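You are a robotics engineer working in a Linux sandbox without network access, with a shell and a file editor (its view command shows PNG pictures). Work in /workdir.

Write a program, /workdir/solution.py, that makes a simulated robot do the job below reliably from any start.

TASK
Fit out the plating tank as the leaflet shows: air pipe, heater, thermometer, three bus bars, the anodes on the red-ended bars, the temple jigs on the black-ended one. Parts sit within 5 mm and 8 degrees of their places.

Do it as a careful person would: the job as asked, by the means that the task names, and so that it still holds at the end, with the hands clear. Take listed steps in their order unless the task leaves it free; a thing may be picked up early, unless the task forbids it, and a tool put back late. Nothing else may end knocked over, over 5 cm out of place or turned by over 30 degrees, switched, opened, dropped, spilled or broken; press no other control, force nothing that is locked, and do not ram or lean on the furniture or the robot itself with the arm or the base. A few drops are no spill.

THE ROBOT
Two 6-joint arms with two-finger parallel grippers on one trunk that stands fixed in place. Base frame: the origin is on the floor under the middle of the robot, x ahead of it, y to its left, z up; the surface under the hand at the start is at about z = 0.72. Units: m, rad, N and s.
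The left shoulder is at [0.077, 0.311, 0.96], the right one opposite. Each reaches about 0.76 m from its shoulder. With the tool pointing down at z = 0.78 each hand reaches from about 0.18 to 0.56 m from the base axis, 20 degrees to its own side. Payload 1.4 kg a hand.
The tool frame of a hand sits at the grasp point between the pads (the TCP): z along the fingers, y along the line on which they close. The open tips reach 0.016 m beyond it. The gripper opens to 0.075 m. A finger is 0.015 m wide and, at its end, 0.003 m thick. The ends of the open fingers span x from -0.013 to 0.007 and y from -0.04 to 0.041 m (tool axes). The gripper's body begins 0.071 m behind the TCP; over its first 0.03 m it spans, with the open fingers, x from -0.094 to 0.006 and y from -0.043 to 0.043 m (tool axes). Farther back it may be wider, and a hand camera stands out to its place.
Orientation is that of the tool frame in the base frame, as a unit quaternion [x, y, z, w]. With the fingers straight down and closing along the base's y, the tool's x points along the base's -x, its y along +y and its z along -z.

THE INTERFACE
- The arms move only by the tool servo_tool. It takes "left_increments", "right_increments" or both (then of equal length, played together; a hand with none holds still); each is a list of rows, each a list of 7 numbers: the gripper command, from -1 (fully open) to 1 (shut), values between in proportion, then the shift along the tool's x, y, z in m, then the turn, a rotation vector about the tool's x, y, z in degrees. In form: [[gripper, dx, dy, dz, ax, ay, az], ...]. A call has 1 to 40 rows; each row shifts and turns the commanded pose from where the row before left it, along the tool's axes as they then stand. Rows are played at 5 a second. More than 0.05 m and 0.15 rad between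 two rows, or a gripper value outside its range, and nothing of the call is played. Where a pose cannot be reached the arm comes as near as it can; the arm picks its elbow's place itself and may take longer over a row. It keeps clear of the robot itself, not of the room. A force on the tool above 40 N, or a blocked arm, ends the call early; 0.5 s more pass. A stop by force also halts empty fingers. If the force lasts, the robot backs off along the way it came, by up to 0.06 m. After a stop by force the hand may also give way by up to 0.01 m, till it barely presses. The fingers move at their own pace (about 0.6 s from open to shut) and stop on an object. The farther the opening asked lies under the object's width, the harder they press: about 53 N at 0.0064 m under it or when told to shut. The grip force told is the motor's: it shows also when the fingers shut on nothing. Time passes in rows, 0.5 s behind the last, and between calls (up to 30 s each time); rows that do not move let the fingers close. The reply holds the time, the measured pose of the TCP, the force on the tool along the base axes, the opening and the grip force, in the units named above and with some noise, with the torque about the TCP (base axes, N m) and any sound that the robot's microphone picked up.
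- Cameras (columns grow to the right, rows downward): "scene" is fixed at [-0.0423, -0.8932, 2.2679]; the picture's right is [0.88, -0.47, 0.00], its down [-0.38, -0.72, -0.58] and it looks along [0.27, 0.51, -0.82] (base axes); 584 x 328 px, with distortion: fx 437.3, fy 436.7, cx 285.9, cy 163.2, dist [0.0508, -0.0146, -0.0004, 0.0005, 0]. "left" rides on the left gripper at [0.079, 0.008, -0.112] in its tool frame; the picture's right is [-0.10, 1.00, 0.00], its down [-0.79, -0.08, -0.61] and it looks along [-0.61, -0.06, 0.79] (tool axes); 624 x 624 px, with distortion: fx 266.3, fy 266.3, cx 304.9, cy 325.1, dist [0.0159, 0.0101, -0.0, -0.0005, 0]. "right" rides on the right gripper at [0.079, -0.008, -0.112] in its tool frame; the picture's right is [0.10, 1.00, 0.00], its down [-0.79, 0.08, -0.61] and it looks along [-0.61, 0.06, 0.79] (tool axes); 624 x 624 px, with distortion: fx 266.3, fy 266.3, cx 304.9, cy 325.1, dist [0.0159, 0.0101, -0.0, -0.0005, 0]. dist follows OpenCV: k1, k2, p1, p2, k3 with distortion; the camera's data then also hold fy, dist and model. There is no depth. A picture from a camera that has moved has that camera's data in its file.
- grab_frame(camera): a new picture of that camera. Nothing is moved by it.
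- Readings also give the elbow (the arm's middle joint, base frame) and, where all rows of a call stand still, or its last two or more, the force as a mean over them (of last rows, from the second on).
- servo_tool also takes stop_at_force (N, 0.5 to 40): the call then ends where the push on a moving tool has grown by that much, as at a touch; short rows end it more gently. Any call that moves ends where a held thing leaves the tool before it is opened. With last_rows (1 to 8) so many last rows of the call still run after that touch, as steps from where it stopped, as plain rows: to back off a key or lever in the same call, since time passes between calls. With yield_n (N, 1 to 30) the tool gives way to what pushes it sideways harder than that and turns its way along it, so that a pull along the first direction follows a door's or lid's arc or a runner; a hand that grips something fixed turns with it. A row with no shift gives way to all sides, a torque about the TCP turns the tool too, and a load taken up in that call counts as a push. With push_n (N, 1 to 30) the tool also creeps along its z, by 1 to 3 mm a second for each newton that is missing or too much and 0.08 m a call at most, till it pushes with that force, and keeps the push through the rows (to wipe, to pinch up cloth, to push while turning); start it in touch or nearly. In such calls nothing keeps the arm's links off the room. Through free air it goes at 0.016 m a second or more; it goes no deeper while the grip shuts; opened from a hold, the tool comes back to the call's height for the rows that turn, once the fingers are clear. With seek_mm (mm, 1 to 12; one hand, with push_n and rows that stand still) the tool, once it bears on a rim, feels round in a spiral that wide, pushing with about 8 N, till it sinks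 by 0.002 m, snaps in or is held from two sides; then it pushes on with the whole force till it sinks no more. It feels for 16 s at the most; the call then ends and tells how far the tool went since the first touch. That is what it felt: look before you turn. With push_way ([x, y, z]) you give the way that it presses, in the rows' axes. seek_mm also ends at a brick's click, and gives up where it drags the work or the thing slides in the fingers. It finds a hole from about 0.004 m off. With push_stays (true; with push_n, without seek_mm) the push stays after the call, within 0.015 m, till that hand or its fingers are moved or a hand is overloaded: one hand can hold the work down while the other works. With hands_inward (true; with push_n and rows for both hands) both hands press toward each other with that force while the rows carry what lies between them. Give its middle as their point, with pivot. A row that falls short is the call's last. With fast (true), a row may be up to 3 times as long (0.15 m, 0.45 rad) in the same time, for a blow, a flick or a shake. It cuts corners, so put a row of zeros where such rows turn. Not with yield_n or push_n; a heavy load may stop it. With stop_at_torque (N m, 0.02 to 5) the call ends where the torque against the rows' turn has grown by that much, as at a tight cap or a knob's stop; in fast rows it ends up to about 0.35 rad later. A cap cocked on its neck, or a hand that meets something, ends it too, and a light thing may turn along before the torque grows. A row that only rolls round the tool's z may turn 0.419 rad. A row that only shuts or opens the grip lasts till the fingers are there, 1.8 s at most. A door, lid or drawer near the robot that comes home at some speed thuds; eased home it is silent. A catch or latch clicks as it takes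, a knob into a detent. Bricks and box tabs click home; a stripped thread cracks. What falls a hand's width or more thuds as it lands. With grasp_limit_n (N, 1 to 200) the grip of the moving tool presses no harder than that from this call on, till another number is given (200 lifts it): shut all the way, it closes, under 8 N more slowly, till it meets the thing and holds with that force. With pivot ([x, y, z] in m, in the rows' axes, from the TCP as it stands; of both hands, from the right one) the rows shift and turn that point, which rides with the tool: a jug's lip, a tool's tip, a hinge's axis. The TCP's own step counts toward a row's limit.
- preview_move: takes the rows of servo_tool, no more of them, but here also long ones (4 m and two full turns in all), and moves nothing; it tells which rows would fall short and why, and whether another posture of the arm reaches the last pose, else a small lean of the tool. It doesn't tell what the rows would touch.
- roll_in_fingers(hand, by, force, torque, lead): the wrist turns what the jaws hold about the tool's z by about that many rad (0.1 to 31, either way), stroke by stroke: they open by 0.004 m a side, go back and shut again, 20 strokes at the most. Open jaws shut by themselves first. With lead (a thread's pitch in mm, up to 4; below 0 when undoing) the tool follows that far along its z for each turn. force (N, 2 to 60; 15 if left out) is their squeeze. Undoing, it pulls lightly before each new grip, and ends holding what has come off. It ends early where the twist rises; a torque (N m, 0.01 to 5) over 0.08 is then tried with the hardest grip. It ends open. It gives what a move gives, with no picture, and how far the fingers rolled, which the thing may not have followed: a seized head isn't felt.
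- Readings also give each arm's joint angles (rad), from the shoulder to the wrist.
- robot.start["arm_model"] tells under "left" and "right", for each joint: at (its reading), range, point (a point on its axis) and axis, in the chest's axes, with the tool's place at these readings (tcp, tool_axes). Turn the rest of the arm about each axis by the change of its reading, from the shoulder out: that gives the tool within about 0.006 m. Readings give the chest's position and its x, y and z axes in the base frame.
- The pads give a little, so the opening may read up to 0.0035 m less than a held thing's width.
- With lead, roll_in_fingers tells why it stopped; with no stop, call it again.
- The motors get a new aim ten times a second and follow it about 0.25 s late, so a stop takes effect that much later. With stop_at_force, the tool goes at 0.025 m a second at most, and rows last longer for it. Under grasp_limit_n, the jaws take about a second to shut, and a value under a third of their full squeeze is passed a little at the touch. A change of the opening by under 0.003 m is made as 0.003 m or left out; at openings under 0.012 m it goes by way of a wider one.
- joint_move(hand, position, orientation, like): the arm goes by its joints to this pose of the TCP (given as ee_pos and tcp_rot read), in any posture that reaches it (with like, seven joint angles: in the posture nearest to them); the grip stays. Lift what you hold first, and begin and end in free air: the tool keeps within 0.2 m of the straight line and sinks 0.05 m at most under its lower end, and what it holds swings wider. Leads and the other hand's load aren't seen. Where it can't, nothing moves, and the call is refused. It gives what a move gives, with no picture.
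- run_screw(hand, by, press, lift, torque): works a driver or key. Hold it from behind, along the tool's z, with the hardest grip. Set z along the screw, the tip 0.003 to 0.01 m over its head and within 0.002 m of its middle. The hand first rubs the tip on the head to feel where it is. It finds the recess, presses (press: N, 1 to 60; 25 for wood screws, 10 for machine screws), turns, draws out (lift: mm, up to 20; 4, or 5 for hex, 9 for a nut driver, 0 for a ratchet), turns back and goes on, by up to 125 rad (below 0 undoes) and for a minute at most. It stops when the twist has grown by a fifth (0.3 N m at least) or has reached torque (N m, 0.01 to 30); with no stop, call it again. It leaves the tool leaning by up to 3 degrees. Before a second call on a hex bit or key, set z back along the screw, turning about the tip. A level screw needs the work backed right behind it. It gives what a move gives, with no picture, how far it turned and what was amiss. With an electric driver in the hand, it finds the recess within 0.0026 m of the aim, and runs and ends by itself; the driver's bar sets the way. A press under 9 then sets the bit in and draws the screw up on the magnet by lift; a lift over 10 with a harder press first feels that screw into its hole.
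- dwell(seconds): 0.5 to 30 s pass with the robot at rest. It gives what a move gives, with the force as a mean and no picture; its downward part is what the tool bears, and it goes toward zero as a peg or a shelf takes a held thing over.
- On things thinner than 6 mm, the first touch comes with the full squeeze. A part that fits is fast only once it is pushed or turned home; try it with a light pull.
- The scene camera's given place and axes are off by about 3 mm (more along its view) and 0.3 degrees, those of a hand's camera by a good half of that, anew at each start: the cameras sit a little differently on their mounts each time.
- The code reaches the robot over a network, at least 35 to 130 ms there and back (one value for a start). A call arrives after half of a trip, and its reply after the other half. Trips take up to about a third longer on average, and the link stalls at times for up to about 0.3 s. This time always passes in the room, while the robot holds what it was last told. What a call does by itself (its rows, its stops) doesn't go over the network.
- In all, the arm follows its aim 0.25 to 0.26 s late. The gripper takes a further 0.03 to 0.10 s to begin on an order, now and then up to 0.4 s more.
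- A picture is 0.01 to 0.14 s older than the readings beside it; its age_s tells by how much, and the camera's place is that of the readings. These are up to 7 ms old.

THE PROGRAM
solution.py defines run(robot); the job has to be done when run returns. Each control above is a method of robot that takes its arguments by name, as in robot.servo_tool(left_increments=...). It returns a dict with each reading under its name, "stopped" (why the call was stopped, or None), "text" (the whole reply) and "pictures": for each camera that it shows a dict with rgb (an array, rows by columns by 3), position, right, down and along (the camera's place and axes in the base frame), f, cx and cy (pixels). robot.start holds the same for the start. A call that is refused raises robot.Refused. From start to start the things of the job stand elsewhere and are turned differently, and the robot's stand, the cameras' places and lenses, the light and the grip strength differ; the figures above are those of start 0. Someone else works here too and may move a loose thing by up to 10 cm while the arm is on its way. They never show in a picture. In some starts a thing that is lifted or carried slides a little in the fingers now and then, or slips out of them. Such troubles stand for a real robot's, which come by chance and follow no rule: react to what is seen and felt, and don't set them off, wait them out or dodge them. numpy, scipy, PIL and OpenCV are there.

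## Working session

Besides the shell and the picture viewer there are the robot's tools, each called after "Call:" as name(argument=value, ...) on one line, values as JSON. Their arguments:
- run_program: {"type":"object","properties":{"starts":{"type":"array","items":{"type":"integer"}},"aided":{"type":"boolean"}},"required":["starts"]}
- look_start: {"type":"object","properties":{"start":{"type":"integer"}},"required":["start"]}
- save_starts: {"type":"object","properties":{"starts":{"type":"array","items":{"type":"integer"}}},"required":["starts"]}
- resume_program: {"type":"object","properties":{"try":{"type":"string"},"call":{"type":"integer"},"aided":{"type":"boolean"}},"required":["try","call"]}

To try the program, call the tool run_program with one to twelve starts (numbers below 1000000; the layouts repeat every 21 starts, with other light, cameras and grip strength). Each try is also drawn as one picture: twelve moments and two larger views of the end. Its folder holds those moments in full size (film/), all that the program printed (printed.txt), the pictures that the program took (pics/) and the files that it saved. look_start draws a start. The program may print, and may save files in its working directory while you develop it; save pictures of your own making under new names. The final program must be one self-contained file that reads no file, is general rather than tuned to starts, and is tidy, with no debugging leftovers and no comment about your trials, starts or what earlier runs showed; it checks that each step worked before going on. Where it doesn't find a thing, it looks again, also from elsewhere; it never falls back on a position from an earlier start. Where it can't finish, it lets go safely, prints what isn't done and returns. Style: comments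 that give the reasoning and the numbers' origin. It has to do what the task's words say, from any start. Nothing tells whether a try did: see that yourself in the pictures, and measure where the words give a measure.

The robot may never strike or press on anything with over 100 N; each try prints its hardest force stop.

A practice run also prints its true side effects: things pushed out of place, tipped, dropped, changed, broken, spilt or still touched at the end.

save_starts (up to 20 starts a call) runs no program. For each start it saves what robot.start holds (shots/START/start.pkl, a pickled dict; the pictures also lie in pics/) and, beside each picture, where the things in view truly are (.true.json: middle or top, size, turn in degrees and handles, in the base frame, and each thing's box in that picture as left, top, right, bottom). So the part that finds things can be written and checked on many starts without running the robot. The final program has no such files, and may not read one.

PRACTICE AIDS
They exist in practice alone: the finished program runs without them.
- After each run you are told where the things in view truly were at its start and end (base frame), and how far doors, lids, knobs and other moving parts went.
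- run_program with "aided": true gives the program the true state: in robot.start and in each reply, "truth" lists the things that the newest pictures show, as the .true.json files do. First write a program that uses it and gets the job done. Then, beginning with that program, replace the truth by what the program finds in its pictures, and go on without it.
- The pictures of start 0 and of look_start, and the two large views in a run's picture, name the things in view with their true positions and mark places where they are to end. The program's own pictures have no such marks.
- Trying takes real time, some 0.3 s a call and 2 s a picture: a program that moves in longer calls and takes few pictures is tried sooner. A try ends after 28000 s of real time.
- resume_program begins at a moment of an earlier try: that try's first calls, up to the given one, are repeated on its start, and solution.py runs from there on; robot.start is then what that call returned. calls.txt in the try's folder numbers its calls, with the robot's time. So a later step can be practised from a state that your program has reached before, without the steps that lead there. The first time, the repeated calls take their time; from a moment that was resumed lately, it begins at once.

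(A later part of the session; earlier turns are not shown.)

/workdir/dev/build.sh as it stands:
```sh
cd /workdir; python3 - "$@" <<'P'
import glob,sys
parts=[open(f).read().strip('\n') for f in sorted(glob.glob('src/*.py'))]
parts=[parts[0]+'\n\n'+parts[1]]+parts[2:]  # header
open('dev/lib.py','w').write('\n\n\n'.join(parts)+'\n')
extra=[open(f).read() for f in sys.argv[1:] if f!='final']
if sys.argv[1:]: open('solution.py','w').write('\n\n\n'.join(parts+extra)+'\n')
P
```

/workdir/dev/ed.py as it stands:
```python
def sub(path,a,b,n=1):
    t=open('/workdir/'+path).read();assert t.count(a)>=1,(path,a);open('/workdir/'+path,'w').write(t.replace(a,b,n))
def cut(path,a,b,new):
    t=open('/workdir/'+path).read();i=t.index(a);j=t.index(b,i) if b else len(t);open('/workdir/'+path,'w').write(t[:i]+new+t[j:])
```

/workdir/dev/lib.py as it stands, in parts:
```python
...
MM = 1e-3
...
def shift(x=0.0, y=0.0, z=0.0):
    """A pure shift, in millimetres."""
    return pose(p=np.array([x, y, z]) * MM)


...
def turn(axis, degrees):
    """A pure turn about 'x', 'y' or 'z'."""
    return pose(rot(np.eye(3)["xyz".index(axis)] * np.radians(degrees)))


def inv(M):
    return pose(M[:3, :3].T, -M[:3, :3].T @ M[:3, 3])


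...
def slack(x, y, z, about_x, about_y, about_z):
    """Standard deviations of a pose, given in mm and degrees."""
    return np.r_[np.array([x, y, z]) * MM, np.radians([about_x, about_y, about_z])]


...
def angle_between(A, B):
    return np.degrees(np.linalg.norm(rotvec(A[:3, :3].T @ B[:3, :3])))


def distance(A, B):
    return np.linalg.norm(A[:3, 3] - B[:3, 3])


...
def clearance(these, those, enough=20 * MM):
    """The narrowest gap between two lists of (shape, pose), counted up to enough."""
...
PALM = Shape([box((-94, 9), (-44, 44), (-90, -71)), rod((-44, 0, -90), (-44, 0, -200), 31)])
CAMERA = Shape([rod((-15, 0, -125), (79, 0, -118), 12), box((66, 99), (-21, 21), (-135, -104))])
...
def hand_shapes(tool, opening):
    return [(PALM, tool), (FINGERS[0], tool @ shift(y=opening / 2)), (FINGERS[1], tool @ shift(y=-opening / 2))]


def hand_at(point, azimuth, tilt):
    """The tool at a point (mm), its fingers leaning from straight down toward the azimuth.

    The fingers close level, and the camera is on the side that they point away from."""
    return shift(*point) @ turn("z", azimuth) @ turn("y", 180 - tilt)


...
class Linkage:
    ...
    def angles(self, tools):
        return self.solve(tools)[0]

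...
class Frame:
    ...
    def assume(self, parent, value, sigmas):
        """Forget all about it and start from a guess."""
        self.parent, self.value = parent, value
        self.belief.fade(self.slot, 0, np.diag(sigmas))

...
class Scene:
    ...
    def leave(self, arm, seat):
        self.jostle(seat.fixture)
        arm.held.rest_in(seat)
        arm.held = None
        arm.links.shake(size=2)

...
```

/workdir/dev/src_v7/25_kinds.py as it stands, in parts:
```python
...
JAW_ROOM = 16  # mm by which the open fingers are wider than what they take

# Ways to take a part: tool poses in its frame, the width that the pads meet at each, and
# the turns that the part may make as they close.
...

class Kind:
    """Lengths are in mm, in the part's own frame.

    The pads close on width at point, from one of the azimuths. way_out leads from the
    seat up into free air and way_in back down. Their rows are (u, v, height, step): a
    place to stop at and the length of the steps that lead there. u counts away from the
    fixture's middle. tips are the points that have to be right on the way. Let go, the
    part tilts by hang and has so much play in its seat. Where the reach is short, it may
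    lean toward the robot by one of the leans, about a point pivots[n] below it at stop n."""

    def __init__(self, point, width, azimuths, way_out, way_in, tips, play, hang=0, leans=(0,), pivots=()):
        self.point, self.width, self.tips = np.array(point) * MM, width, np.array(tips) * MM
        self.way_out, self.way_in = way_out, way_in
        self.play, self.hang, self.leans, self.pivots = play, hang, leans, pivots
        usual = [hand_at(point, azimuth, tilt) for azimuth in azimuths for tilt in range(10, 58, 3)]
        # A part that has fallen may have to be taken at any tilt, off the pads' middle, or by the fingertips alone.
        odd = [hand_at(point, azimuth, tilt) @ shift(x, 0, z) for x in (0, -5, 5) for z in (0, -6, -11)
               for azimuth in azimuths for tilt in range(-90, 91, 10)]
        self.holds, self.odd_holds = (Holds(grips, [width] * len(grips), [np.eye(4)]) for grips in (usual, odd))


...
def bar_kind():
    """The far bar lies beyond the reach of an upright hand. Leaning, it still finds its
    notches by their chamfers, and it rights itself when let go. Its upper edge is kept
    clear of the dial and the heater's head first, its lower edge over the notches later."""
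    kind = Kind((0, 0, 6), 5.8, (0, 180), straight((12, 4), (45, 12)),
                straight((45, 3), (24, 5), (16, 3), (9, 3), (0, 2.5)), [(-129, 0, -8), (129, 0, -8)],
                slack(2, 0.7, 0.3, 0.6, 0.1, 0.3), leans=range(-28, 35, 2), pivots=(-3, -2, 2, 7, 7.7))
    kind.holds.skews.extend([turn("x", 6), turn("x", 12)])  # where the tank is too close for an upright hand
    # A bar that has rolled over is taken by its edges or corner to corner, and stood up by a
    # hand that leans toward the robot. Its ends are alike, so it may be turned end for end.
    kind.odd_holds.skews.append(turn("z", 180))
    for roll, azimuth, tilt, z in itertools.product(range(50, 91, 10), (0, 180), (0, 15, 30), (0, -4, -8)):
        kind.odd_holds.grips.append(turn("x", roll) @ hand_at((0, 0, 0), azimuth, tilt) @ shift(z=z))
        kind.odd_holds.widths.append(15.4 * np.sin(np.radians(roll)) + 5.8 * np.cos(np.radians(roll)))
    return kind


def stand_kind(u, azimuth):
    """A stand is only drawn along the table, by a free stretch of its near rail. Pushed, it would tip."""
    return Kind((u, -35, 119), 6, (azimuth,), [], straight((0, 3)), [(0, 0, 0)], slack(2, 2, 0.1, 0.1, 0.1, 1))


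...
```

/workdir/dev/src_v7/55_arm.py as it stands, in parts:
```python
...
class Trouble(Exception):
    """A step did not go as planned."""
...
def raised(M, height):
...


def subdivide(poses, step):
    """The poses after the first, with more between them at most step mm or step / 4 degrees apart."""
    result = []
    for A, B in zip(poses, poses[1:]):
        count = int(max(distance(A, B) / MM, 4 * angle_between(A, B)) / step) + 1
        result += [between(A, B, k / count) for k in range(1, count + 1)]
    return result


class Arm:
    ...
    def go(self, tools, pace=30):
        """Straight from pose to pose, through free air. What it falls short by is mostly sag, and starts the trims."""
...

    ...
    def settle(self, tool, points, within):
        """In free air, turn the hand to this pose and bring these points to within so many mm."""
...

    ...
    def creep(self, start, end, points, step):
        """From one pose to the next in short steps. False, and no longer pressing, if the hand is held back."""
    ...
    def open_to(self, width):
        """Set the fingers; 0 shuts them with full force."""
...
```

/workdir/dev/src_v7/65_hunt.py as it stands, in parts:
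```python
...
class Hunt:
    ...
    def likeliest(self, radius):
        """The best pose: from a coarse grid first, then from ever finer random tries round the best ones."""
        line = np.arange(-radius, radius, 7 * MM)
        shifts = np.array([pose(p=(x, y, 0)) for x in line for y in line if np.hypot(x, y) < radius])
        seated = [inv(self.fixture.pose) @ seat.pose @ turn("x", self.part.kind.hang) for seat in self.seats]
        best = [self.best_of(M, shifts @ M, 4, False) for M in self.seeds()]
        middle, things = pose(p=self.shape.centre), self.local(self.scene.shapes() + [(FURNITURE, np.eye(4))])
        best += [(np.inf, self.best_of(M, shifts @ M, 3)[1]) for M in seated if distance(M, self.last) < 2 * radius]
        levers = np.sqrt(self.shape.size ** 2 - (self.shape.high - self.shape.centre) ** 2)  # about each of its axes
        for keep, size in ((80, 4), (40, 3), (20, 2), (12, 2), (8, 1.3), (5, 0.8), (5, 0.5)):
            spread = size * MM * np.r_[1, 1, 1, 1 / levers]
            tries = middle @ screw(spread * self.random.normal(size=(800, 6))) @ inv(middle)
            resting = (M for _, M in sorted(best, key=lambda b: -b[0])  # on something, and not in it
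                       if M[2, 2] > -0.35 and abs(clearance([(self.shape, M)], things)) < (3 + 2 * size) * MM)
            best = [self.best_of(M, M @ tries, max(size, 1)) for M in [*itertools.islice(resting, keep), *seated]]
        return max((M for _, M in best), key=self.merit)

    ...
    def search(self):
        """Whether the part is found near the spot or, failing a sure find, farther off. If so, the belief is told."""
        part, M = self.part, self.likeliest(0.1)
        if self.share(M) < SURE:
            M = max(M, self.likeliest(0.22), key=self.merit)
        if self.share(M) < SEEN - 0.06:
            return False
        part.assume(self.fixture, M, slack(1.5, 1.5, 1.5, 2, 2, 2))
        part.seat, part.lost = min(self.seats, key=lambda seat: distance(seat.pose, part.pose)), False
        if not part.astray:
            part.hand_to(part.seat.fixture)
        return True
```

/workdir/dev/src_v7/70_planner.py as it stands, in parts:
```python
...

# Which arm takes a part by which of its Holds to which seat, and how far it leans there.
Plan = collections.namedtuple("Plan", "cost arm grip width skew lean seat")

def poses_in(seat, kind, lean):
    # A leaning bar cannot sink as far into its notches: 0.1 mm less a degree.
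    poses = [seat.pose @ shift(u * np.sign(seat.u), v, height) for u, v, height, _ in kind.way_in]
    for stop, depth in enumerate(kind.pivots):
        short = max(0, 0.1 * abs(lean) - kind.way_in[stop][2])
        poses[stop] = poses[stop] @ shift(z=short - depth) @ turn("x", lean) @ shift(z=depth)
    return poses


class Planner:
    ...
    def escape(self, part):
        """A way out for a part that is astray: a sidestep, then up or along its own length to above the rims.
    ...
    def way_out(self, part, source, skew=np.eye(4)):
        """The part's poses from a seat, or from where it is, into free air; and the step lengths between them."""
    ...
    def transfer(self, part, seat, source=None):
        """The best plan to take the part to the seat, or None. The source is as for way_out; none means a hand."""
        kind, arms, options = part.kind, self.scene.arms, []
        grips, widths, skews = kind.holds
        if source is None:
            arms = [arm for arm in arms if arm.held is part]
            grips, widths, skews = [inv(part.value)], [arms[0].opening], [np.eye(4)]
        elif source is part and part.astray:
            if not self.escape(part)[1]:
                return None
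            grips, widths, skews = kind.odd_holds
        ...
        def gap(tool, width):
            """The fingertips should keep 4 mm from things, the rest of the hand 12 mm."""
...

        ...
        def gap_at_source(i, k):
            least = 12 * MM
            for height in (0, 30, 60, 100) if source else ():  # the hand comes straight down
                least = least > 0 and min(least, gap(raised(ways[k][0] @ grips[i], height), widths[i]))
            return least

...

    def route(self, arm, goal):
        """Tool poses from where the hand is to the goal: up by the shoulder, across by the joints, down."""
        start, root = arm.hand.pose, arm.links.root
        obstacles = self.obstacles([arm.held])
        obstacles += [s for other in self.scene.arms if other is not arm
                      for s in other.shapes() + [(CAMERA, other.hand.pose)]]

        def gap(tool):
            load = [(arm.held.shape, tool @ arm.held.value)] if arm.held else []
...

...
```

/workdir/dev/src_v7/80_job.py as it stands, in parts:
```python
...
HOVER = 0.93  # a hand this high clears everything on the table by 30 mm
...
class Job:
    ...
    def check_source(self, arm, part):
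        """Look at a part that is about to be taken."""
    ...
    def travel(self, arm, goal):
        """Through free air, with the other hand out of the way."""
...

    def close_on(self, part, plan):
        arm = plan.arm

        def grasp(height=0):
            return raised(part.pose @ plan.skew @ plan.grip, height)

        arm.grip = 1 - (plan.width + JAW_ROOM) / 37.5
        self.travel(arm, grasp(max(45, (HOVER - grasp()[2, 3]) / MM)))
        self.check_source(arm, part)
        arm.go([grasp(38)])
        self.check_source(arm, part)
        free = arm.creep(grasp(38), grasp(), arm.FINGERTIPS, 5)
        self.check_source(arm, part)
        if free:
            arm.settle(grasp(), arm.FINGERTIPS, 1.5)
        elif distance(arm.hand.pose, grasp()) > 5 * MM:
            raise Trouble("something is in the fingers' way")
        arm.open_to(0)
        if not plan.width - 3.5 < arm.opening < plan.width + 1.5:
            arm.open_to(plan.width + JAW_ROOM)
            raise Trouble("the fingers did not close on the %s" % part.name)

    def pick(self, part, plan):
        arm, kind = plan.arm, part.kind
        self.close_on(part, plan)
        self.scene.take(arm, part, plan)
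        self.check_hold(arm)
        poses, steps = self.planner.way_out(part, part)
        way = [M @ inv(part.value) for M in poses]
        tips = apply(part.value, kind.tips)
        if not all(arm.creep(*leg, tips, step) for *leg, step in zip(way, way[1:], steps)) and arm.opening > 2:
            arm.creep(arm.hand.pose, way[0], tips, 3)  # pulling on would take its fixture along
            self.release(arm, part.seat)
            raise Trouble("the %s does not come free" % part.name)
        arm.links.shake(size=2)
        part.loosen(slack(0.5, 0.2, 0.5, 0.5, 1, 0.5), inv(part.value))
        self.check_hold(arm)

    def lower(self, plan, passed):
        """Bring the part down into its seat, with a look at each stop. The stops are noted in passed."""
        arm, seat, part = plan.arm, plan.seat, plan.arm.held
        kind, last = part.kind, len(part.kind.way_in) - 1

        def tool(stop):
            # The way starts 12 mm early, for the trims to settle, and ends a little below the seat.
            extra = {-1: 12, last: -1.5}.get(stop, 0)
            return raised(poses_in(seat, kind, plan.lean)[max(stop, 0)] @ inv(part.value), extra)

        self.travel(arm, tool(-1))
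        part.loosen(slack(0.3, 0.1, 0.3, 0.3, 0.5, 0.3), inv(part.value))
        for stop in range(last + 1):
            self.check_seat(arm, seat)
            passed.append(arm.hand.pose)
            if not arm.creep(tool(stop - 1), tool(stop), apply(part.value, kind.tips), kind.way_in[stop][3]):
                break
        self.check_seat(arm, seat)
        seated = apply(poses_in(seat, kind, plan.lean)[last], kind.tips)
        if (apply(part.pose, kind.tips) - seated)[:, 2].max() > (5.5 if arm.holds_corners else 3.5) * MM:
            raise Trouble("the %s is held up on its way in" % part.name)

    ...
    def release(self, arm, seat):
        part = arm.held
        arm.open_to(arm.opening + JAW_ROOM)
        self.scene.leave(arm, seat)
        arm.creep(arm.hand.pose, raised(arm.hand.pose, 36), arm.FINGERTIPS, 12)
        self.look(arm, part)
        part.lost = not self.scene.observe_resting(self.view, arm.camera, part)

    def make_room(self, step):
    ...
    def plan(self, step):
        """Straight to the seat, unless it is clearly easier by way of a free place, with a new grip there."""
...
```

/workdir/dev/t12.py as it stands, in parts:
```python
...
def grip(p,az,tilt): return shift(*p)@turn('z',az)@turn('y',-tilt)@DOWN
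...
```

```bash
cd /workdir; python3 - <<'E'
import sys;sys.path.insert(0,'dev')
from ed import *
# 1. symmetries
sub('src/65_hunt.py',"if M[2, 2] > -0.35 and abs(","if abs(")
sub('src/65_hunt.py',"""        part.assume(self.fixture, M, slack(1.5""","""        M = min((M @ flip for flip in part.kind.alike), key=lambda M: angle_between(M, self.last))
        part.assume(self.fixture, M, slack(1.5""")
sub('src/25_kinds.py',"""        self.play, self.hang, self.leans, self.pivots = play, hang, leans, pivots
""","""        self.play, self.hang, self.leans, self.pivots = play, hang, leans, pivots
        self.alike = [np.eye(4)]  # the turns after which the part looks the same
""")
sub('src/25_kinds.py',"""    kind.odd_holds.skews.append(turn("z", 180))
    for roll, azimuth, tilt, z in itertools.product(range(50, 91, 10), (0, 180), (0, 15, 30), (0, -4, -8)):
""","""    # The diagonal lies at 69 degrees; gripped short of that, the bar snaps round onto its faces.
    kind.alike += [turn(axis, 180) for axis in "xyz"]
    kind.odd_holds.skews.append(turn("z", 180))
    for roll, azimuth, tilt, z in itertools.product((70, 80, 90), (0, 180), (0, 15, 30), (0, -4, -8)):
""")
sub('src/25_kinds.py',"""    clear of the dial and the heater's head first, its lower edge over the notches later.\"\"\"""","""    clear of the dial and the heater's head first, its lower edge over the notches later.\"\"\"""")
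# 3. leaning away
sub('src/70_planner.py',"""    for stop, depth in enumerate(kind.pivots):
""","""    for stop, depth in enumerate(kind.pivots):
        depth = depth if lean > 0 else kind.pivots[-1]  # leaning away, its lower edge is the near one throughout
""")
# 2. along the fingers
sub('src/55_arm.py','''def subdivide(''','''def backed_off(tool, way):
    """The hand so far before or after a grip. Level fingers pass a part straight up and down.
    Rolled by over 20 degrees, one of them lies under it, so the first 38 mm go along their length."""
    along = min(way, 38) if abs(tool[2, 1]) > 0.34 else 0
    return raised(tool @ shift(z=-along), way - along)


def subdivide(''')
sub('src/70_planner.py',"""            for height in (0, 30, 60, 100) if source else ():  # the hand comes straight down
                least = least > 0 and min(least, gap(raised(ways[k][0] @ grips[i], height), widths[i]))
""","""            for way in (0, 30, 60, 100) if source else ():
                least = least > 0 and min(least, gap(backed_off(ways[k][0] @ grips[i], way), widths[i]))
""")
cut('src/80_job.py',"    def close_on(self, part, plan):","    def pick(self",'''    def close_on(self, part, plan):
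        arm = plan.arm

        def grasp(way=0):
            return backed_off(part.pose @ plan.skew @ plan.grip, way)

        arm.grip = 1 - (plan.width + JAW_ROOM) / 37.5
        self.travel(arm, grasp(max(45, (HOVER - grasp()[2, 3]) / MM)))
        self.check_source(arm, part)
        arm.go([grasp(38)])
        self.check_source(arm, part)
        try:
            free = arm.creep(grasp(38), grasp(), arm.FINGERTIPS, 5)
            self.check_source(arm, part)
            if free:
                arm.settle(grasp(), arm.FINGERTIPS, 1.5)
            elif distance(arm.hand.pose, grasp()) > 5 * MM:
                raise Trouble("something is in the fingers' way")
            arm.open_to(0)
            if not plan.width - 3.5 < arm.opening < plan.width + 1.5:
                arm.open_to(plan.width + JAW_ROOM)
                raise Trouble("the fingers did not close on the %s" % part.name)
        except Trouble:
            arm.creep(arm.hand.pose, backed_off(arm.hand.pose, 30), arm.FINGERTIPS, 10)
            raise

''')
sub('src/80_job.py',"""        part = arm.held
        arm.open_to(arm.opening + JAW_ROOM)
        self.scene.leave(arm, seat)
        arm.creep(arm.hand.pose, raised(arm.hand.pose, 36), arm.FINGERTIPS, 12)
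""","""        part = arm.held
        # A leaning part rights itself, and is then best left straight upward.
        away = backed_off if arm.holds_corners or seat is part.seat else raised
        arm.open_to(arm.opening + JAW_ROOM)
        self.scene.leave(arm, seat)
        arm.creep(arm.hand.pose, away(arm.hand.pose, 36), arm.FINGERTIPS, 12)
""")
sub('src/80_job.py',"arm.holds_corners or seat is part.seat else","arm.holds_corners else")
E
time bash dev/b64.sh 030_ plan
```

```text
030_42_0315 bus bar v6 sup 0.85/1592 12s tilt 68 true 65 err [1 -0 -0] ok PLAN astray r th70 L-10 S0 c9 
030_42_0515 bus bar v6 sup 0.65/2156 13s tilt 143 true 40 err [1 1 0] ok NO PLAN
030_42_0621 bus bar v6 sup 0.68/932 11s tilt 69 true 64 err [1 0 1] ok PLAN astray r th70 L-12 S0 c14 
030_42_0754 bus bar v6 sup 0.86/740 11s tilt 24 true 24 err [0 1 -1] ok PLAN astray r th0 L0 S0 c7 via
030_42_0816 bus bar v6 sup 0.46/888 11s tilt 26 true 90 err [-6 -5 7] BAD NO PLAN
030_42_0954 bus bar v6 sup 0.82/1598 11s tilt 67 true 64 err [1 1 0] ok NO PLAN
030_45_0343 bus bar v6 sup 0.71/1447 11s tilt 89 true 90 err [0 1 -0] ok PLAN astray r th70 L0 S180 c12 
030_45_0501 bus bar v6 sup 0.83/1239 11s tilt 37 true 39 err [0 0 -0] ok NO PLAN
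030_49_0313 bus bar v6 sup 0.79/1529 11s tilt 1 true 0 err [-0 0 0] ok PLAN r th0 L30 S0 c7 
030_49_0370 bus bar v3 sup 0.83/657 6s tilt 1 true 0 err [-0 0 -0] ok PLAN r th0 L30 S0 c7 
030_49_0416 bus bar v6 sup 0.80/1492 11s tilt 0 true 0 err [0 0 1] ok PLAN r th0 L30 S0 c7 
030_49_0585 bus bar v6 sup 0.77/895 12s tilt 1 true 0 err [0 -0 0] ok PLAN r th0 L18 S0 c5 
030_49_0647 bus bar v6 sup 0.73/885 11s tilt 0 true 0 err [0 0 -1] ok PLAN r th0 L18 S0 c4 
030_49_0789 bus bar v6 sup 0.76/886 10s tilt 1 true 0 err [-0 0 -0] ok PLAN r th0 L18 S0 c5 
030_49_0927 bus bar v6 sup 0.79/1380 11s tilt 0 true 0 err [-0 1 0] ok PLAN r th0 L8 S0 c2 
030_49_0985 bus bar v6 sup 0.82/1536 11s tilt 37 true 38 err [0 -0 -0] ok PLAN astray r th0 L0 S0 c9 
030_49_1043 bus bar v6 sup 0.79/1330 11s tilt 64 true 59 err [-0 0 -0] ok PLAN astray r th0 L2 S180 c10 
030_52_0308 bus bar v6 sup 0.69/1467 10s tilt 39 true 40 err [1 1 -1] ok NO PLAN
030_52_0374 bus bar v6 sup 0.72/1512 10s tilt 68 true 62 err [1 1 1] ok PLAN astray r th70 L-10 S0 c9 
030_52_0447 bus bar v6 sup 0.70/1523 11s tilt 69 true 64 err [1 -0 1] ok PLAN astray r th70 L-10 S0 c9 
030_52_0621 bus bar v6 sup 0.48/1713 11s tilt 109 true 90 err [-277 16 -115] BAD PLAN astray r th0 L0 S180 c7 via
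030_52_0698 bus bar v6 sup 0.54/1465 12s tilt 120 true 90 err [-282 2 -112] BAD PLAN astray r th0 L0 S180 c5 via
030_57_0312 bus bar v6 sup 0.74/1748 10s tilt 39 true 42 err [1 2 -0] ok NO PLAN
030_57_0386 bus bar v6 sup 0.82/1902 12s tilt 85 true 90 err [-0 1 1] ok NO PLAN
030_57_0652 bus bar v6 sup 0.73/944 10s tilt 1 true 0 err [1 1 0] ok PLAN r th0 L4 S0 c3 
030_57_0710 bus bar v6 sup 0.71/908 11s tilt 2 true 0 err [1 1 1] ok PLAN r th0 L4 S0 c3 
030_57_0767 bus bar v6 sup 0.81/1093 10s tilt 38 true 39 err [1 2 1] ok NO PLAN
030_57_1260 bus bar v6 sup 0.85/1723 11s tilt 89 true 90 err [-0 2 1] ok NO PLAN
030_97_0347 bus bar v6 sup 0.74/1553 10s tilt 0 true 0 err [0 0 -0] ok PLAN r th0 L14 S0 c5 
030_97_0409 bus bar v6 sup 0.71/1610 10s tilt 73 true 68 err [1 1 0] ok PLAN astray r th80 L-18 S0 c13 
030_97_0602 bus bar v6 sup 0.69/922 10s tilt 3 true 0 err [1 1 0] ok PLAN r th0 L2 S0 c3 
030_97_0664 bus bar v6 sup 0.73/921 10s tilt 2 true 0 err [1 1 1] ok PLAN r th0 L2 S0 c3 
030_97_0724 bus bar v6 sup 0.70/923 10s tilt 3 true 0 err [0 1 1] ok PLAN r th0 L2 S0 c3 
030_97_0858 bus bar v6 sup 0.74/1908 10s tilt 64 true 59 err [1 1 1] ok NO PLAN
real	3m44.667s
user	7m15.004s
sys	0m3.209s
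```

```bash
cd /workdir; python3 - <<'E'
import sys;sys.path.insert(0,'dev')
from ed import *
cut('src/25_kinds.py',"# Ways to take a part","class Kind",'''# Ways to take a part: tool poses in its frame, the width that the pads meet, how far they open
# for it, and the turn that the part makes as they close.
Holds = collections.namedtuple("Holds", "grips width opening skew", defaults=[np.eye(4)])


''')
sub('src/25_kinds.py',"""        self.holds, self.odd_holds = (Holds(grips, [width] * len(grips), [np.eye(4)]) for grips in (usual, odd))
""","""        self.holds, self.odd_holds = ([Holds(np.array(grips), width, width + JAW_ROOM)] for grips in (usual, odd))
""")
cut('src/25_kinds.py',"    kind.holds.skews.extend","def stand_kind",'''    faces = kind.holds[0]
    kind.holds += [faces._replace(skew=turn("x", roll)) for roll in (6, 12)]  # for a tank that is very close
    kind.alike += [turn(axis, 180) for axis in "xyz"]
    # The diagonal lies at 69 degrees. A bar that has rolled over by much less is stood up by the
    # closing pads. Otherwise it is taken by its edges, and stood up by a hand that leans toward
    # the robot; for that it may have to be turned end for end.
    kind.odd_holds += [faces._replace(opening=28, skew=turn("x", roll)) for roll in (-45, -30, -15, 15, 30, 45)]
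    for roll in (70, 80, 90):
        grips = [turn("x", roll) @ hand_at((0, 0, 0), azimuth, tilt) @ shift(z=z)
                 for azimuth in (0, 180) for tilt in (0, 15, 30) for z in (0, -4, -8)]
        width = 15.4 * np.sin(np.radians(roll)) + 5.8 * np.cos(np.radians(roll))
        kind.odd_holds += [Holds(np.array(grips), width, width + JAW_ROOM, turn("z", yaw)) for yaw in (0, 180)]
    return kind


''')
sub('src/70_planner.py','''# Which arm takes a part by which of its Holds to which seat, and how far it leans there.
Plan = collections.namedtuple("Plan", "cost arm grip width skew lean seat")''','''# Which arm takes a part by which grip of its Holds to which seat, and how far it leans there.
Plan = collections.namedtuple("Plan", "cost arm grip width opening skew lean seat")''')
cut('src/70_planner.py',"        kind, arms, options = part.kind","    def route",'''        kind, arms, choices, options = part.kind, self.scene.arms, part.kind.holds, []
        if source is None:
            arms = [arm for arm in arms if arm.held is part]
            choices = [Holds(inv(part.value)[None], arms[0].opening, arms[0].opening + JAW_ROOM)]
        elif source is part and part.astray:
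            choices = kind.odd_holds if self.escape(part)[1] else []
        ways = [self.way_out(part, source, holds.skew)[0] if source else [] for holds in choices]
        for arm, (k, (grips, width, opening, skew)), lean in itertools.product(arms, enumerate(choices), kind.leans):
            tools = np.array(ways[k] + poses_in(seat, kind, lean))[:, None] @ grips
            margin = arm.links.margin(tools).min(0)
            wrist_yaw = np.degrees(np.abs(arm.linkage.angles(tools)[..., 4])).max(0)
            # Prefer a hand that is near upright, has the part in the middle of its pads and need
            # not tip it, and that is straight on its arm and well inside its range.
            costs = (np.abs(np.degrees(np.arccos(-grips[:, 2, 2])) - 25) / 10
                     + np.linalg.norm(grips[:, :3, 3] - kind.point, axis=1) / (4 * MM)
                     + (np.degrees(np.arccos(skew[2, 2])) + abs(lean)) / 5
                     + wrist_yaw / 30 + ((0.035 - margin).clip(0) / 0.012) ** 2)
            options += [(Plan(costs[i], arm, grips[i], width, opening, skew, lean, seat), i, k, tools[-1, i])
                        for i in np.flatnonzero(margin > (6 * MM if source else 2 * MM))]
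        obstacles, best = self.obstacles([part]), None

        def gap(tool, opening):
            """The fingertips should keep 4 mm from things, the rest of the hand 12 mm."""
            return min(3 * clearance(hand_shapes(tool, opening)[1:], obstacles, 4 * MM),
                       clearance([(PALM, tool), (CAMERA, tool)], obstacles, 12 * MM))

        @functools.cache
        def gap_at_source(i, k):
            least, holds = 12 * MM, choices[k]
            for way in (0, 30, 60, 100) if source else ():
                least = least > 0 and min(least, gap(backed_off(ways[k][0] @ holds.grips[i], way), holds.opening))
            return least

        for plan, i, k, seated in sorted(options, key=lambda option: option[0].cost):
            if best and plan.cost > best.cost:
                break
            least = gap_at_source(i, k) > 0 and min(gap_at_source(i, k), gap(seated, plan.width + JAW_ROOM))
            plan = plan._replace(cost=plan.cost + (12 * MM - least) / (2 * MM))
            if least > 0 and (not best or plan.cost < best.cost):
                best = plan
        return best

''')
sub('src/80_job.py',"arm.grip = 1 - (plan.width + JAW_ROOM) / 37.5","arm.grip = 1 - plan.opening / 37.5")
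sub('src/80_job.py',"arm.open_to(plan.width + JAW_ROOM)","arm.open_to(plan.opening)",2)
E
grep -n "JAW_ROOM\|plan.width" src/*.py; cat dev/t63.py; python3 dev/t63.py 032_start42 032_start45 032_start52 032_start57 032_start60 032_start97 2>&1 | tail -3; ls hunts | wc -l
```

```text
src/25_kinds.py:3:JAW_ROOM = 16  # mm by which the open fingers are wider than what they take
src/25_kinds.py:29:        self.holds, self.odd_holds = ([Holds(np.array(grips), width, width + JAW_ROOM)] for grips in (usual, odd))
src/25_kinds.py:69:        kind.odd_holds += [Holds(np.array(grips), width, width + JAW_ROOM, turn("z", yaw)) for yaw in (0, 180)]
src/70_planner.py:52:            choices = [Holds(inv(part.value)[None], arms[0].opening, arms[0].opening + JAW_ROOM)]
src/70_planner.py:85:            least = gap_at_source(i, k) > 0 and min(gap_at_source(i, k), gap(seated, plan.width + JAW_ROOM))
src/80_job.py:159:            if not plan.width - 3.5 < arm.opening < plan.width + 1.5:
src/80_job.py:219:        arm.open_to(arm.opening + JAW_ROOM)
src/80_job.py:355:            arm.open_to(arm.opening + JAW_ROOM)
# caches the hunts of a run: python3 dev/t63.py RUN...
import sys;sys.path.insert(0,'/workdir/dev')
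from t45 import *
import os,gc
os.makedirs('/workdir/hunts',exist_ok=True)
for name in sys.argv[1:]:
    R=Run(name)
    for n,idx,looks,fell in hunts(name):
        if not looks or not fell:continue
        rec=[];T=[]
        for k in looks:
            j,arm=R.at(k);part=j.belief.frames[idx]
            if j.scene.pipe.home is None:j.scene.pipe.home=Seat(j.scene.table,0,0,0,on_table(.1,-.4,-90))
            j.scene.anchor(j.view,arm.camera,(None,None));T+=R.truth(k)
            F=j.belief.frames;ix=lambda f:None if f is None else F.index(f)
            rec.append((R.calls[k-1][2]['pictures'][arm.side],dict(n=k,side=arm.side,cov=j.belief.cov,frames=[(ix(f.parent),f.value,getattr(f,'lost',None)) for f in F],
              bars=[(b.shape is RED_BAR)+2*(b.shape is BLACK_BAR) for b in j.scene.bars],arms=[(x.links.q,x.opening,ix(x.held)) for x in j.arms])))
        known=[apply(t.pose,t.shape.centre) for t in j.scene.things if t.located and t.name==part.name and t is not part]
        T=[t for t in T if part.name in t['name'] and 'stand' not in t['name'] and 'holder' not in t['name'] and all(np.linalg.norm(k-t['centre'])>.0035 for k in known)]
        pickle.dump(dict(start={k:v for k,v in R.start.items() if k!='pictures'}|{'pictures':{s:{k:v for k,v in p.items() if k!='rgb'} for s,p in R.start['pictures'].items()}},idx=idx,rec=rec,T=T,fell=fell),open('/workdir/hunts/%s_%04d.pkl'%(name,n),'wb'))
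    del R;gc.collect()
66
```

```bash
cd /workdir && ls . src dev && wc -l src/*.py && bash dev/build.sh && diff -r src dev/src_v7 | head -400
```

```text
.:
dev
hunts
m
pics
runs
shots
snap.pkl
solution.py
src
start0
trace.txt
v

dev:
all17.sh
b64.sh
ba.py
build.sh
ed.py
explore1.py
explore2.py
explore3.py
j2.py
joints.py
jt.py
kin.py
layouts.py
lib.py
lib_a.py
listing.py
listing2.py
models.py
raw.py
rec.py
replay.py
seq.py
seqall.sh
seqstat.py
show.py
snap.py
src_v1
src_v2
src_v3
src_v4
src_v5
src_v6
src_v7
t1.py
t10.py
t11.py
t12.py
t13.py
t14.py
t15.py
t16.py
t17.py
t18.py
t19.py
t2.py
t20.py
t21.py
t22.py
t23.py
t24.py
t25.py
t26.py
t27.py
t28.py
t3.py
t30.py
t31.py
t32.py
t33.py
t34.py
t35.py
t36.py
t37.py
t4.py
t40.py
t41.py
t42.py
t43.py
t44.py
t45.py
t5.py
t50.py
t51.py
t52.py
t53.py
t54.py
t55.py
t56.py
t57.py
t58.py
t59.py
t6.py
t60.py
t61.py
t62.py
t63.py
t64.py
t7.py
t8.py
t9.py
tr.sh
truth.py
txt.py
viz.py
x_bars.py
x_drop.py
x_drop2.py
x_early.py
x_hooks.py
x_id.py
x_id2.py
x_id3.py
x_joint.py
x_joint2.py
x_run.py
x_survey.py
x_trace.py
zoom.py

src:
00_header.py
10_geometry.py
20_models.py
25_kinds.py
30_vision.py
40_linkage.py
50_belief.py
55_arm.py
60_scene.py
65_hunt.py
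70_planner.py
80_job.py
    15 src/00_header.py
   229 src/10_geometry.py
   126 src/20_models.py
    90 src/25_kinds.py
   235 src/30_vision.py
    72 src/40_linkage.py
   172 src/50_belief.py
   179 src/55_arm.py
   306 src/60_scene.py
    92 src/65_hunt.py
   121 src/70_planner.py
   376 src/80_job.py
  2013 total
diff -r src/25_kinds.py dev/src_v7/25_kinds.py
5,7c5,7
< # Ways to take a part: tool poses in its frame, the width that the pads meet, how far they open
< # for it, and the turn that the part makes as they close.
< Holds = collections.namedtuple("Holds", "grips width opening skew", defaults=[np.eye(4)])
---
> # Ways to take a part: tool poses in its frame, the width that the pads meet at each, and
> # the turns that the part may make as they close.
> Holds = collections.namedtuple("Holds", "grips widths skews")
24d23
<         self.alike = [np.eye(4)]  # the turns after which the part looks the same
29c28
<         self.holds, self.odd_holds = ([Holds(np.array(grips), width, width + JAW_ROOM)] for grips in (usual, odd))
---
>         self.holds, self.odd_holds = (Holds(grips, [width] * len(grips), [np.eye(4)]) for grips in (usual, odd))
58,69c57,63
<     faces = kind.holds[0]
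<     kind.holds += [faces._replace(skew=turn("x", roll)) for roll in (6, 12)]  # for a tank that is very close
<     kind.alike += [turn(axis, 180) for axis in "xyz"]
<     # The diagonal lies at 69 degrees. A bar that has rolled over by much less is stood up by the
<     # closing pads. Otherwise it is taken by its edges, and stood up by a hand that leans toward
<     # the robot; for that it may have to be turned end for end.
<     kind.odd_holds += [faces._replace(opening=28, skew=turn("x", roll)) for roll in (-45, -30, -15, 15, 30, 45)]
<     for roll in (70, 80, 90):
<         grips = [turn("x", roll) @ hand_at((0, 0, 0), azimuth, tilt) @ shift(z=z)
<                  for azimuth in (0, 180) for tilt in (0, 15, 30) for z in (0, -4, -8)]
<         width = 15.4 * np.sin(np.radians(roll)) + 5.8 * np.cos(np.radians(roll))
<         kind.odd_holds += [Holds(np.array(grips), width, width + JAW_ROOM, turn("z", yaw)) for yaw in (0, 180)]
---
>     kind.holds.skews.extend([turn("x", 6), turn("x", 12)])  # where the tank is too close for an upright hand
>     # A bar that has rolled over is taken by its edges or corner to corner, and stood up by a
>     # hand that leans toward the robot. Its ends are alike, so it may be turned end for end.
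>     kind.odd_holds.skews.append(turn("z", 180))
>     for roll, azimuth, tilt, z in itertools.product(range(50, 91, 10), (0, 180), (0, 15, 30), (0, -4, -8)):
>         kind.odd_holds.grips.append(turn("x", roll) @ hand_at((0, 0, 0), azimuth, tilt) @ shift(z=z))
>         kind.odd_holds.widths.append(15.4 * np.sin(np.radians(roll)) + 5.8 * np.cos(np.radians(roll)))
diff -r src/55_arm.py dev/src_v7/55_arm.py
15,21d14
< def backed_off(tool, way):
<     """The hand so far before or after a grip. Level fingers pass a part straight up and down.
<     Rolled by over 20 degrees, one of them lies under it, so the first 38 mm go along their length."""
<     along = min(way, 38) if abs(tool[2, 1]) > 0.34 else 0
<     return raised(tool @ shift(z=-along), way - along)
< 
< 
diff -r src/65_hunt.py dev/src_v7/65_hunt.py
68c68
<                        if abs(clearance([(self.shape, M)], things)) < (3 + 2 * size) * MM)
---
>                        if M[2, 2] > -0.35 and abs(clearance([(self.shape, M)], things)) < (3 + 2 * size) * MM)
87d86
<         M = min((M @ flip for flip in part.kind.alike), key=lambda M: angle_between(M, self.last))
diff -r src/70_planner.py dev/src_v7/70_planner.py
3,4c3,4
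< # Which arm takes a part by which grip of its Holds to which seat, and how far it leans there.
< Plan = collections.namedtuple("Plan", "cost arm grip width opening skew lean seat")
---
> # Which arm takes a part by which of its Holds to which seat, and how far it leans there.
> Plan = collections.namedtuple("Plan", "cost arm grip width skew lean seat")
11d10
<         depth = depth if lean > 0 else kind.pivots[-1]  # leaning away, its lower edge is the near one throughout
49c48,49
<         kind, arms, choices, options = part.kind, self.scene.arms, part.kind.holds, []
---
>         kind, arms, options = part.kind, self.scene.arms, []
>         grips, widths, skews = kind.holds
52c52
<             choices = [Holds(inv(part.value)[None], arms[0].opening, arms[0].opening + JAW_ROOM)]
---
>             grips, widths, skews = [inv(part.value)], [arms[0].opening], [np.eye(4)]
54,56c54,61
<             choices = kind.odd_holds if self.escape(part)[1] else []
<         ways = [self.way_out(part, source, holds.skew)[0] if source else [] for holds in choices]
<         for arm, (k, (grips, width, opening, skew)), lean in itertools.product(arms, enumerate(choices), kind.leans):
---
>             if not self.escape(part)[1]:
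>                 return None
>             grips, widths, skews = kind.odd_holds
>         grips, ways = np.array(grips), [self.way_out(part, source, skew)[0] if source else [] for skew in skews]
>         # Prefer a hand that is near upright and has the part in the middle of its pads, ...
>         oddness = (np.abs(np.degrees(np.arccos(-grips[:, 2, 2])) - 25) / 10
>                    + np.linalg.norm(grips[:, :3, 3] - kind.point, axis=1) / (4 * MM))
>         for arm, (k, skew), lean in itertools.product(arms, enumerate(skews), kind.leans):
60,66c65,68
<             # Prefer a hand that is near upright, has the part in the middle of its pads and need
<             # not tip it, and that is straight on its arm and well inside its range.
<             costs = (np.abs(np.degrees(np.arccos(-grips[:, 2, 2])) - 25) / 10
<                      + np.linalg.norm(grips[:, :3, 3] - kind.point, axis=1) / (4 * MM)
<                      + (np.degrees(np.arccos(skew[2, 2])) + abs(lean)) / 5
<                      + wrist_yaw / 30 + ((0.035 - margin).clip(0) / 0.012) ** 2)
<             options += [(Plan(costs[i], arm, grips[i], width, opening, skew, lean, seat), i, k, tools[-1, i])
---
>             tipping = np.degrees(np.arccos(skew[2, 2])) + abs(lean)
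>             # ... straight on its arm and well inside its range.
>             costs = oddness + wrist_yaw / 30 + tipping / 5 + ((0.035 - margin).clip(0) / 0.012) ** 2
>             options += [(Plan(costs[i], arm, grips[i], widths[i], skew, lean, seat), i, k, tools[-1, i])
70c72
<         def gap(tool, opening):
---
>         def gap(tool, width):
72c74
<             return min(3 * clearance(hand_shapes(tool, opening)[1:], obstacles, 4 * MM),
---
>             return min(3 * clearance(hand_shapes(tool, width + JAW_ROOM)[1:], obstacles, 4 * MM),
77,79c79,81
<             least, holds = 12 * MM, choices[k]
<             for way in (0, 30, 60, 100) if source else ():
<                 least = least > 0 and min(least, gap(backed_off(ways[k][0] @ holds.grips[i], way), holds.opening))
---
>             least = 12 * MM
>             for height in (0, 30, 60, 100) if source else ():  # the hand comes straight down
>                 least = least > 0 and min(least, gap(raised(ways[k][0] @ grips[i], height), widths[i]))
85c87
<             least = gap_at_source(i, k) > 0 and min(gap_at_source(i, k), gap(seated, plan.width + JAW_ROOM))
---
>             least = gap_at_source(i, k) > 0 and min(gap_at_source(i, k), gap(seated, plan.width))
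diff -r src/80_job.py dev/src_v7/80_job.py
143,144c143,144
<         def grasp(way=0):
<             return backed_off(part.pose @ plan.skew @ plan.grip, way)
---
>         def grasp(height=0):
>             return raised(part.pose @ plan.skew @ plan.grip, height)
146c146
<         arm.grip = 1 - plan.opening / 37.5
---
>         arm.grip = 1 - (plan.width + JAW_ROOM) / 37.5
151,164c151,160
<         try:
<             free = arm.creep(grasp(38), grasp(), arm.FINGERTIPS, 5)
<             self.check_source(arm, part)
<             if free:
<                 arm.settle(grasp(), arm.FINGERTIPS, 1.5)
<             elif distance(arm.hand.pose, grasp()) > 5 * MM:
<                 raise Trouble("something is in the fingers' way")
<             arm.open_to(0)
<             if not plan.width - 3.5 < arm.opening < plan.width + 1.5:
<                 arm.open_to(plan.opening)
<                 raise Trouble("the fingers did not close on the %s" % part.name)
<         except Trouble:
<             arm.creep(arm.hand.pose, backed_off(arm.hand.pose, 30), arm.FINGERTIPS, 10)
<             raise
---
>         free = arm.creep(grasp(38), grasp(), arm.FINGERTIPS, 5)
>         self.check_source(arm, part)
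>         if free:
>             arm.settle(grasp(), arm.FINGERTIPS, 1.5)
>         elif distance(arm.hand.pose, grasp()) > 5 * MM:
>             raise Trouble("something is in the fingers' way")
>         arm.open_to(0)
>         if not plan.width - 3.5 < arm.opening < plan.width + 1.5:
>             arm.open_to(plan.width + JAW_ROOM)
>             raise Trouble("the fingers did not close on the %s" % part.name)
217,218d212
<         # A leaning part rights itself, and is then best left straight upward.
<         away = backed_off if arm.holds_corners else raised
221c215
<         arm.creep(arm.hand.pose, away(arm.hand.pose, 36), arm.FINGERTIPS, 12)
---
>         arm.creep(arm.hand.pose, raised(arm.hand.pose, 36), arm.FINGERTIPS, 12)
239c233
<                     arm.open_to(plan.opening)
---
>                     arm.open_to(plan.width + JAW_ROOM)
```

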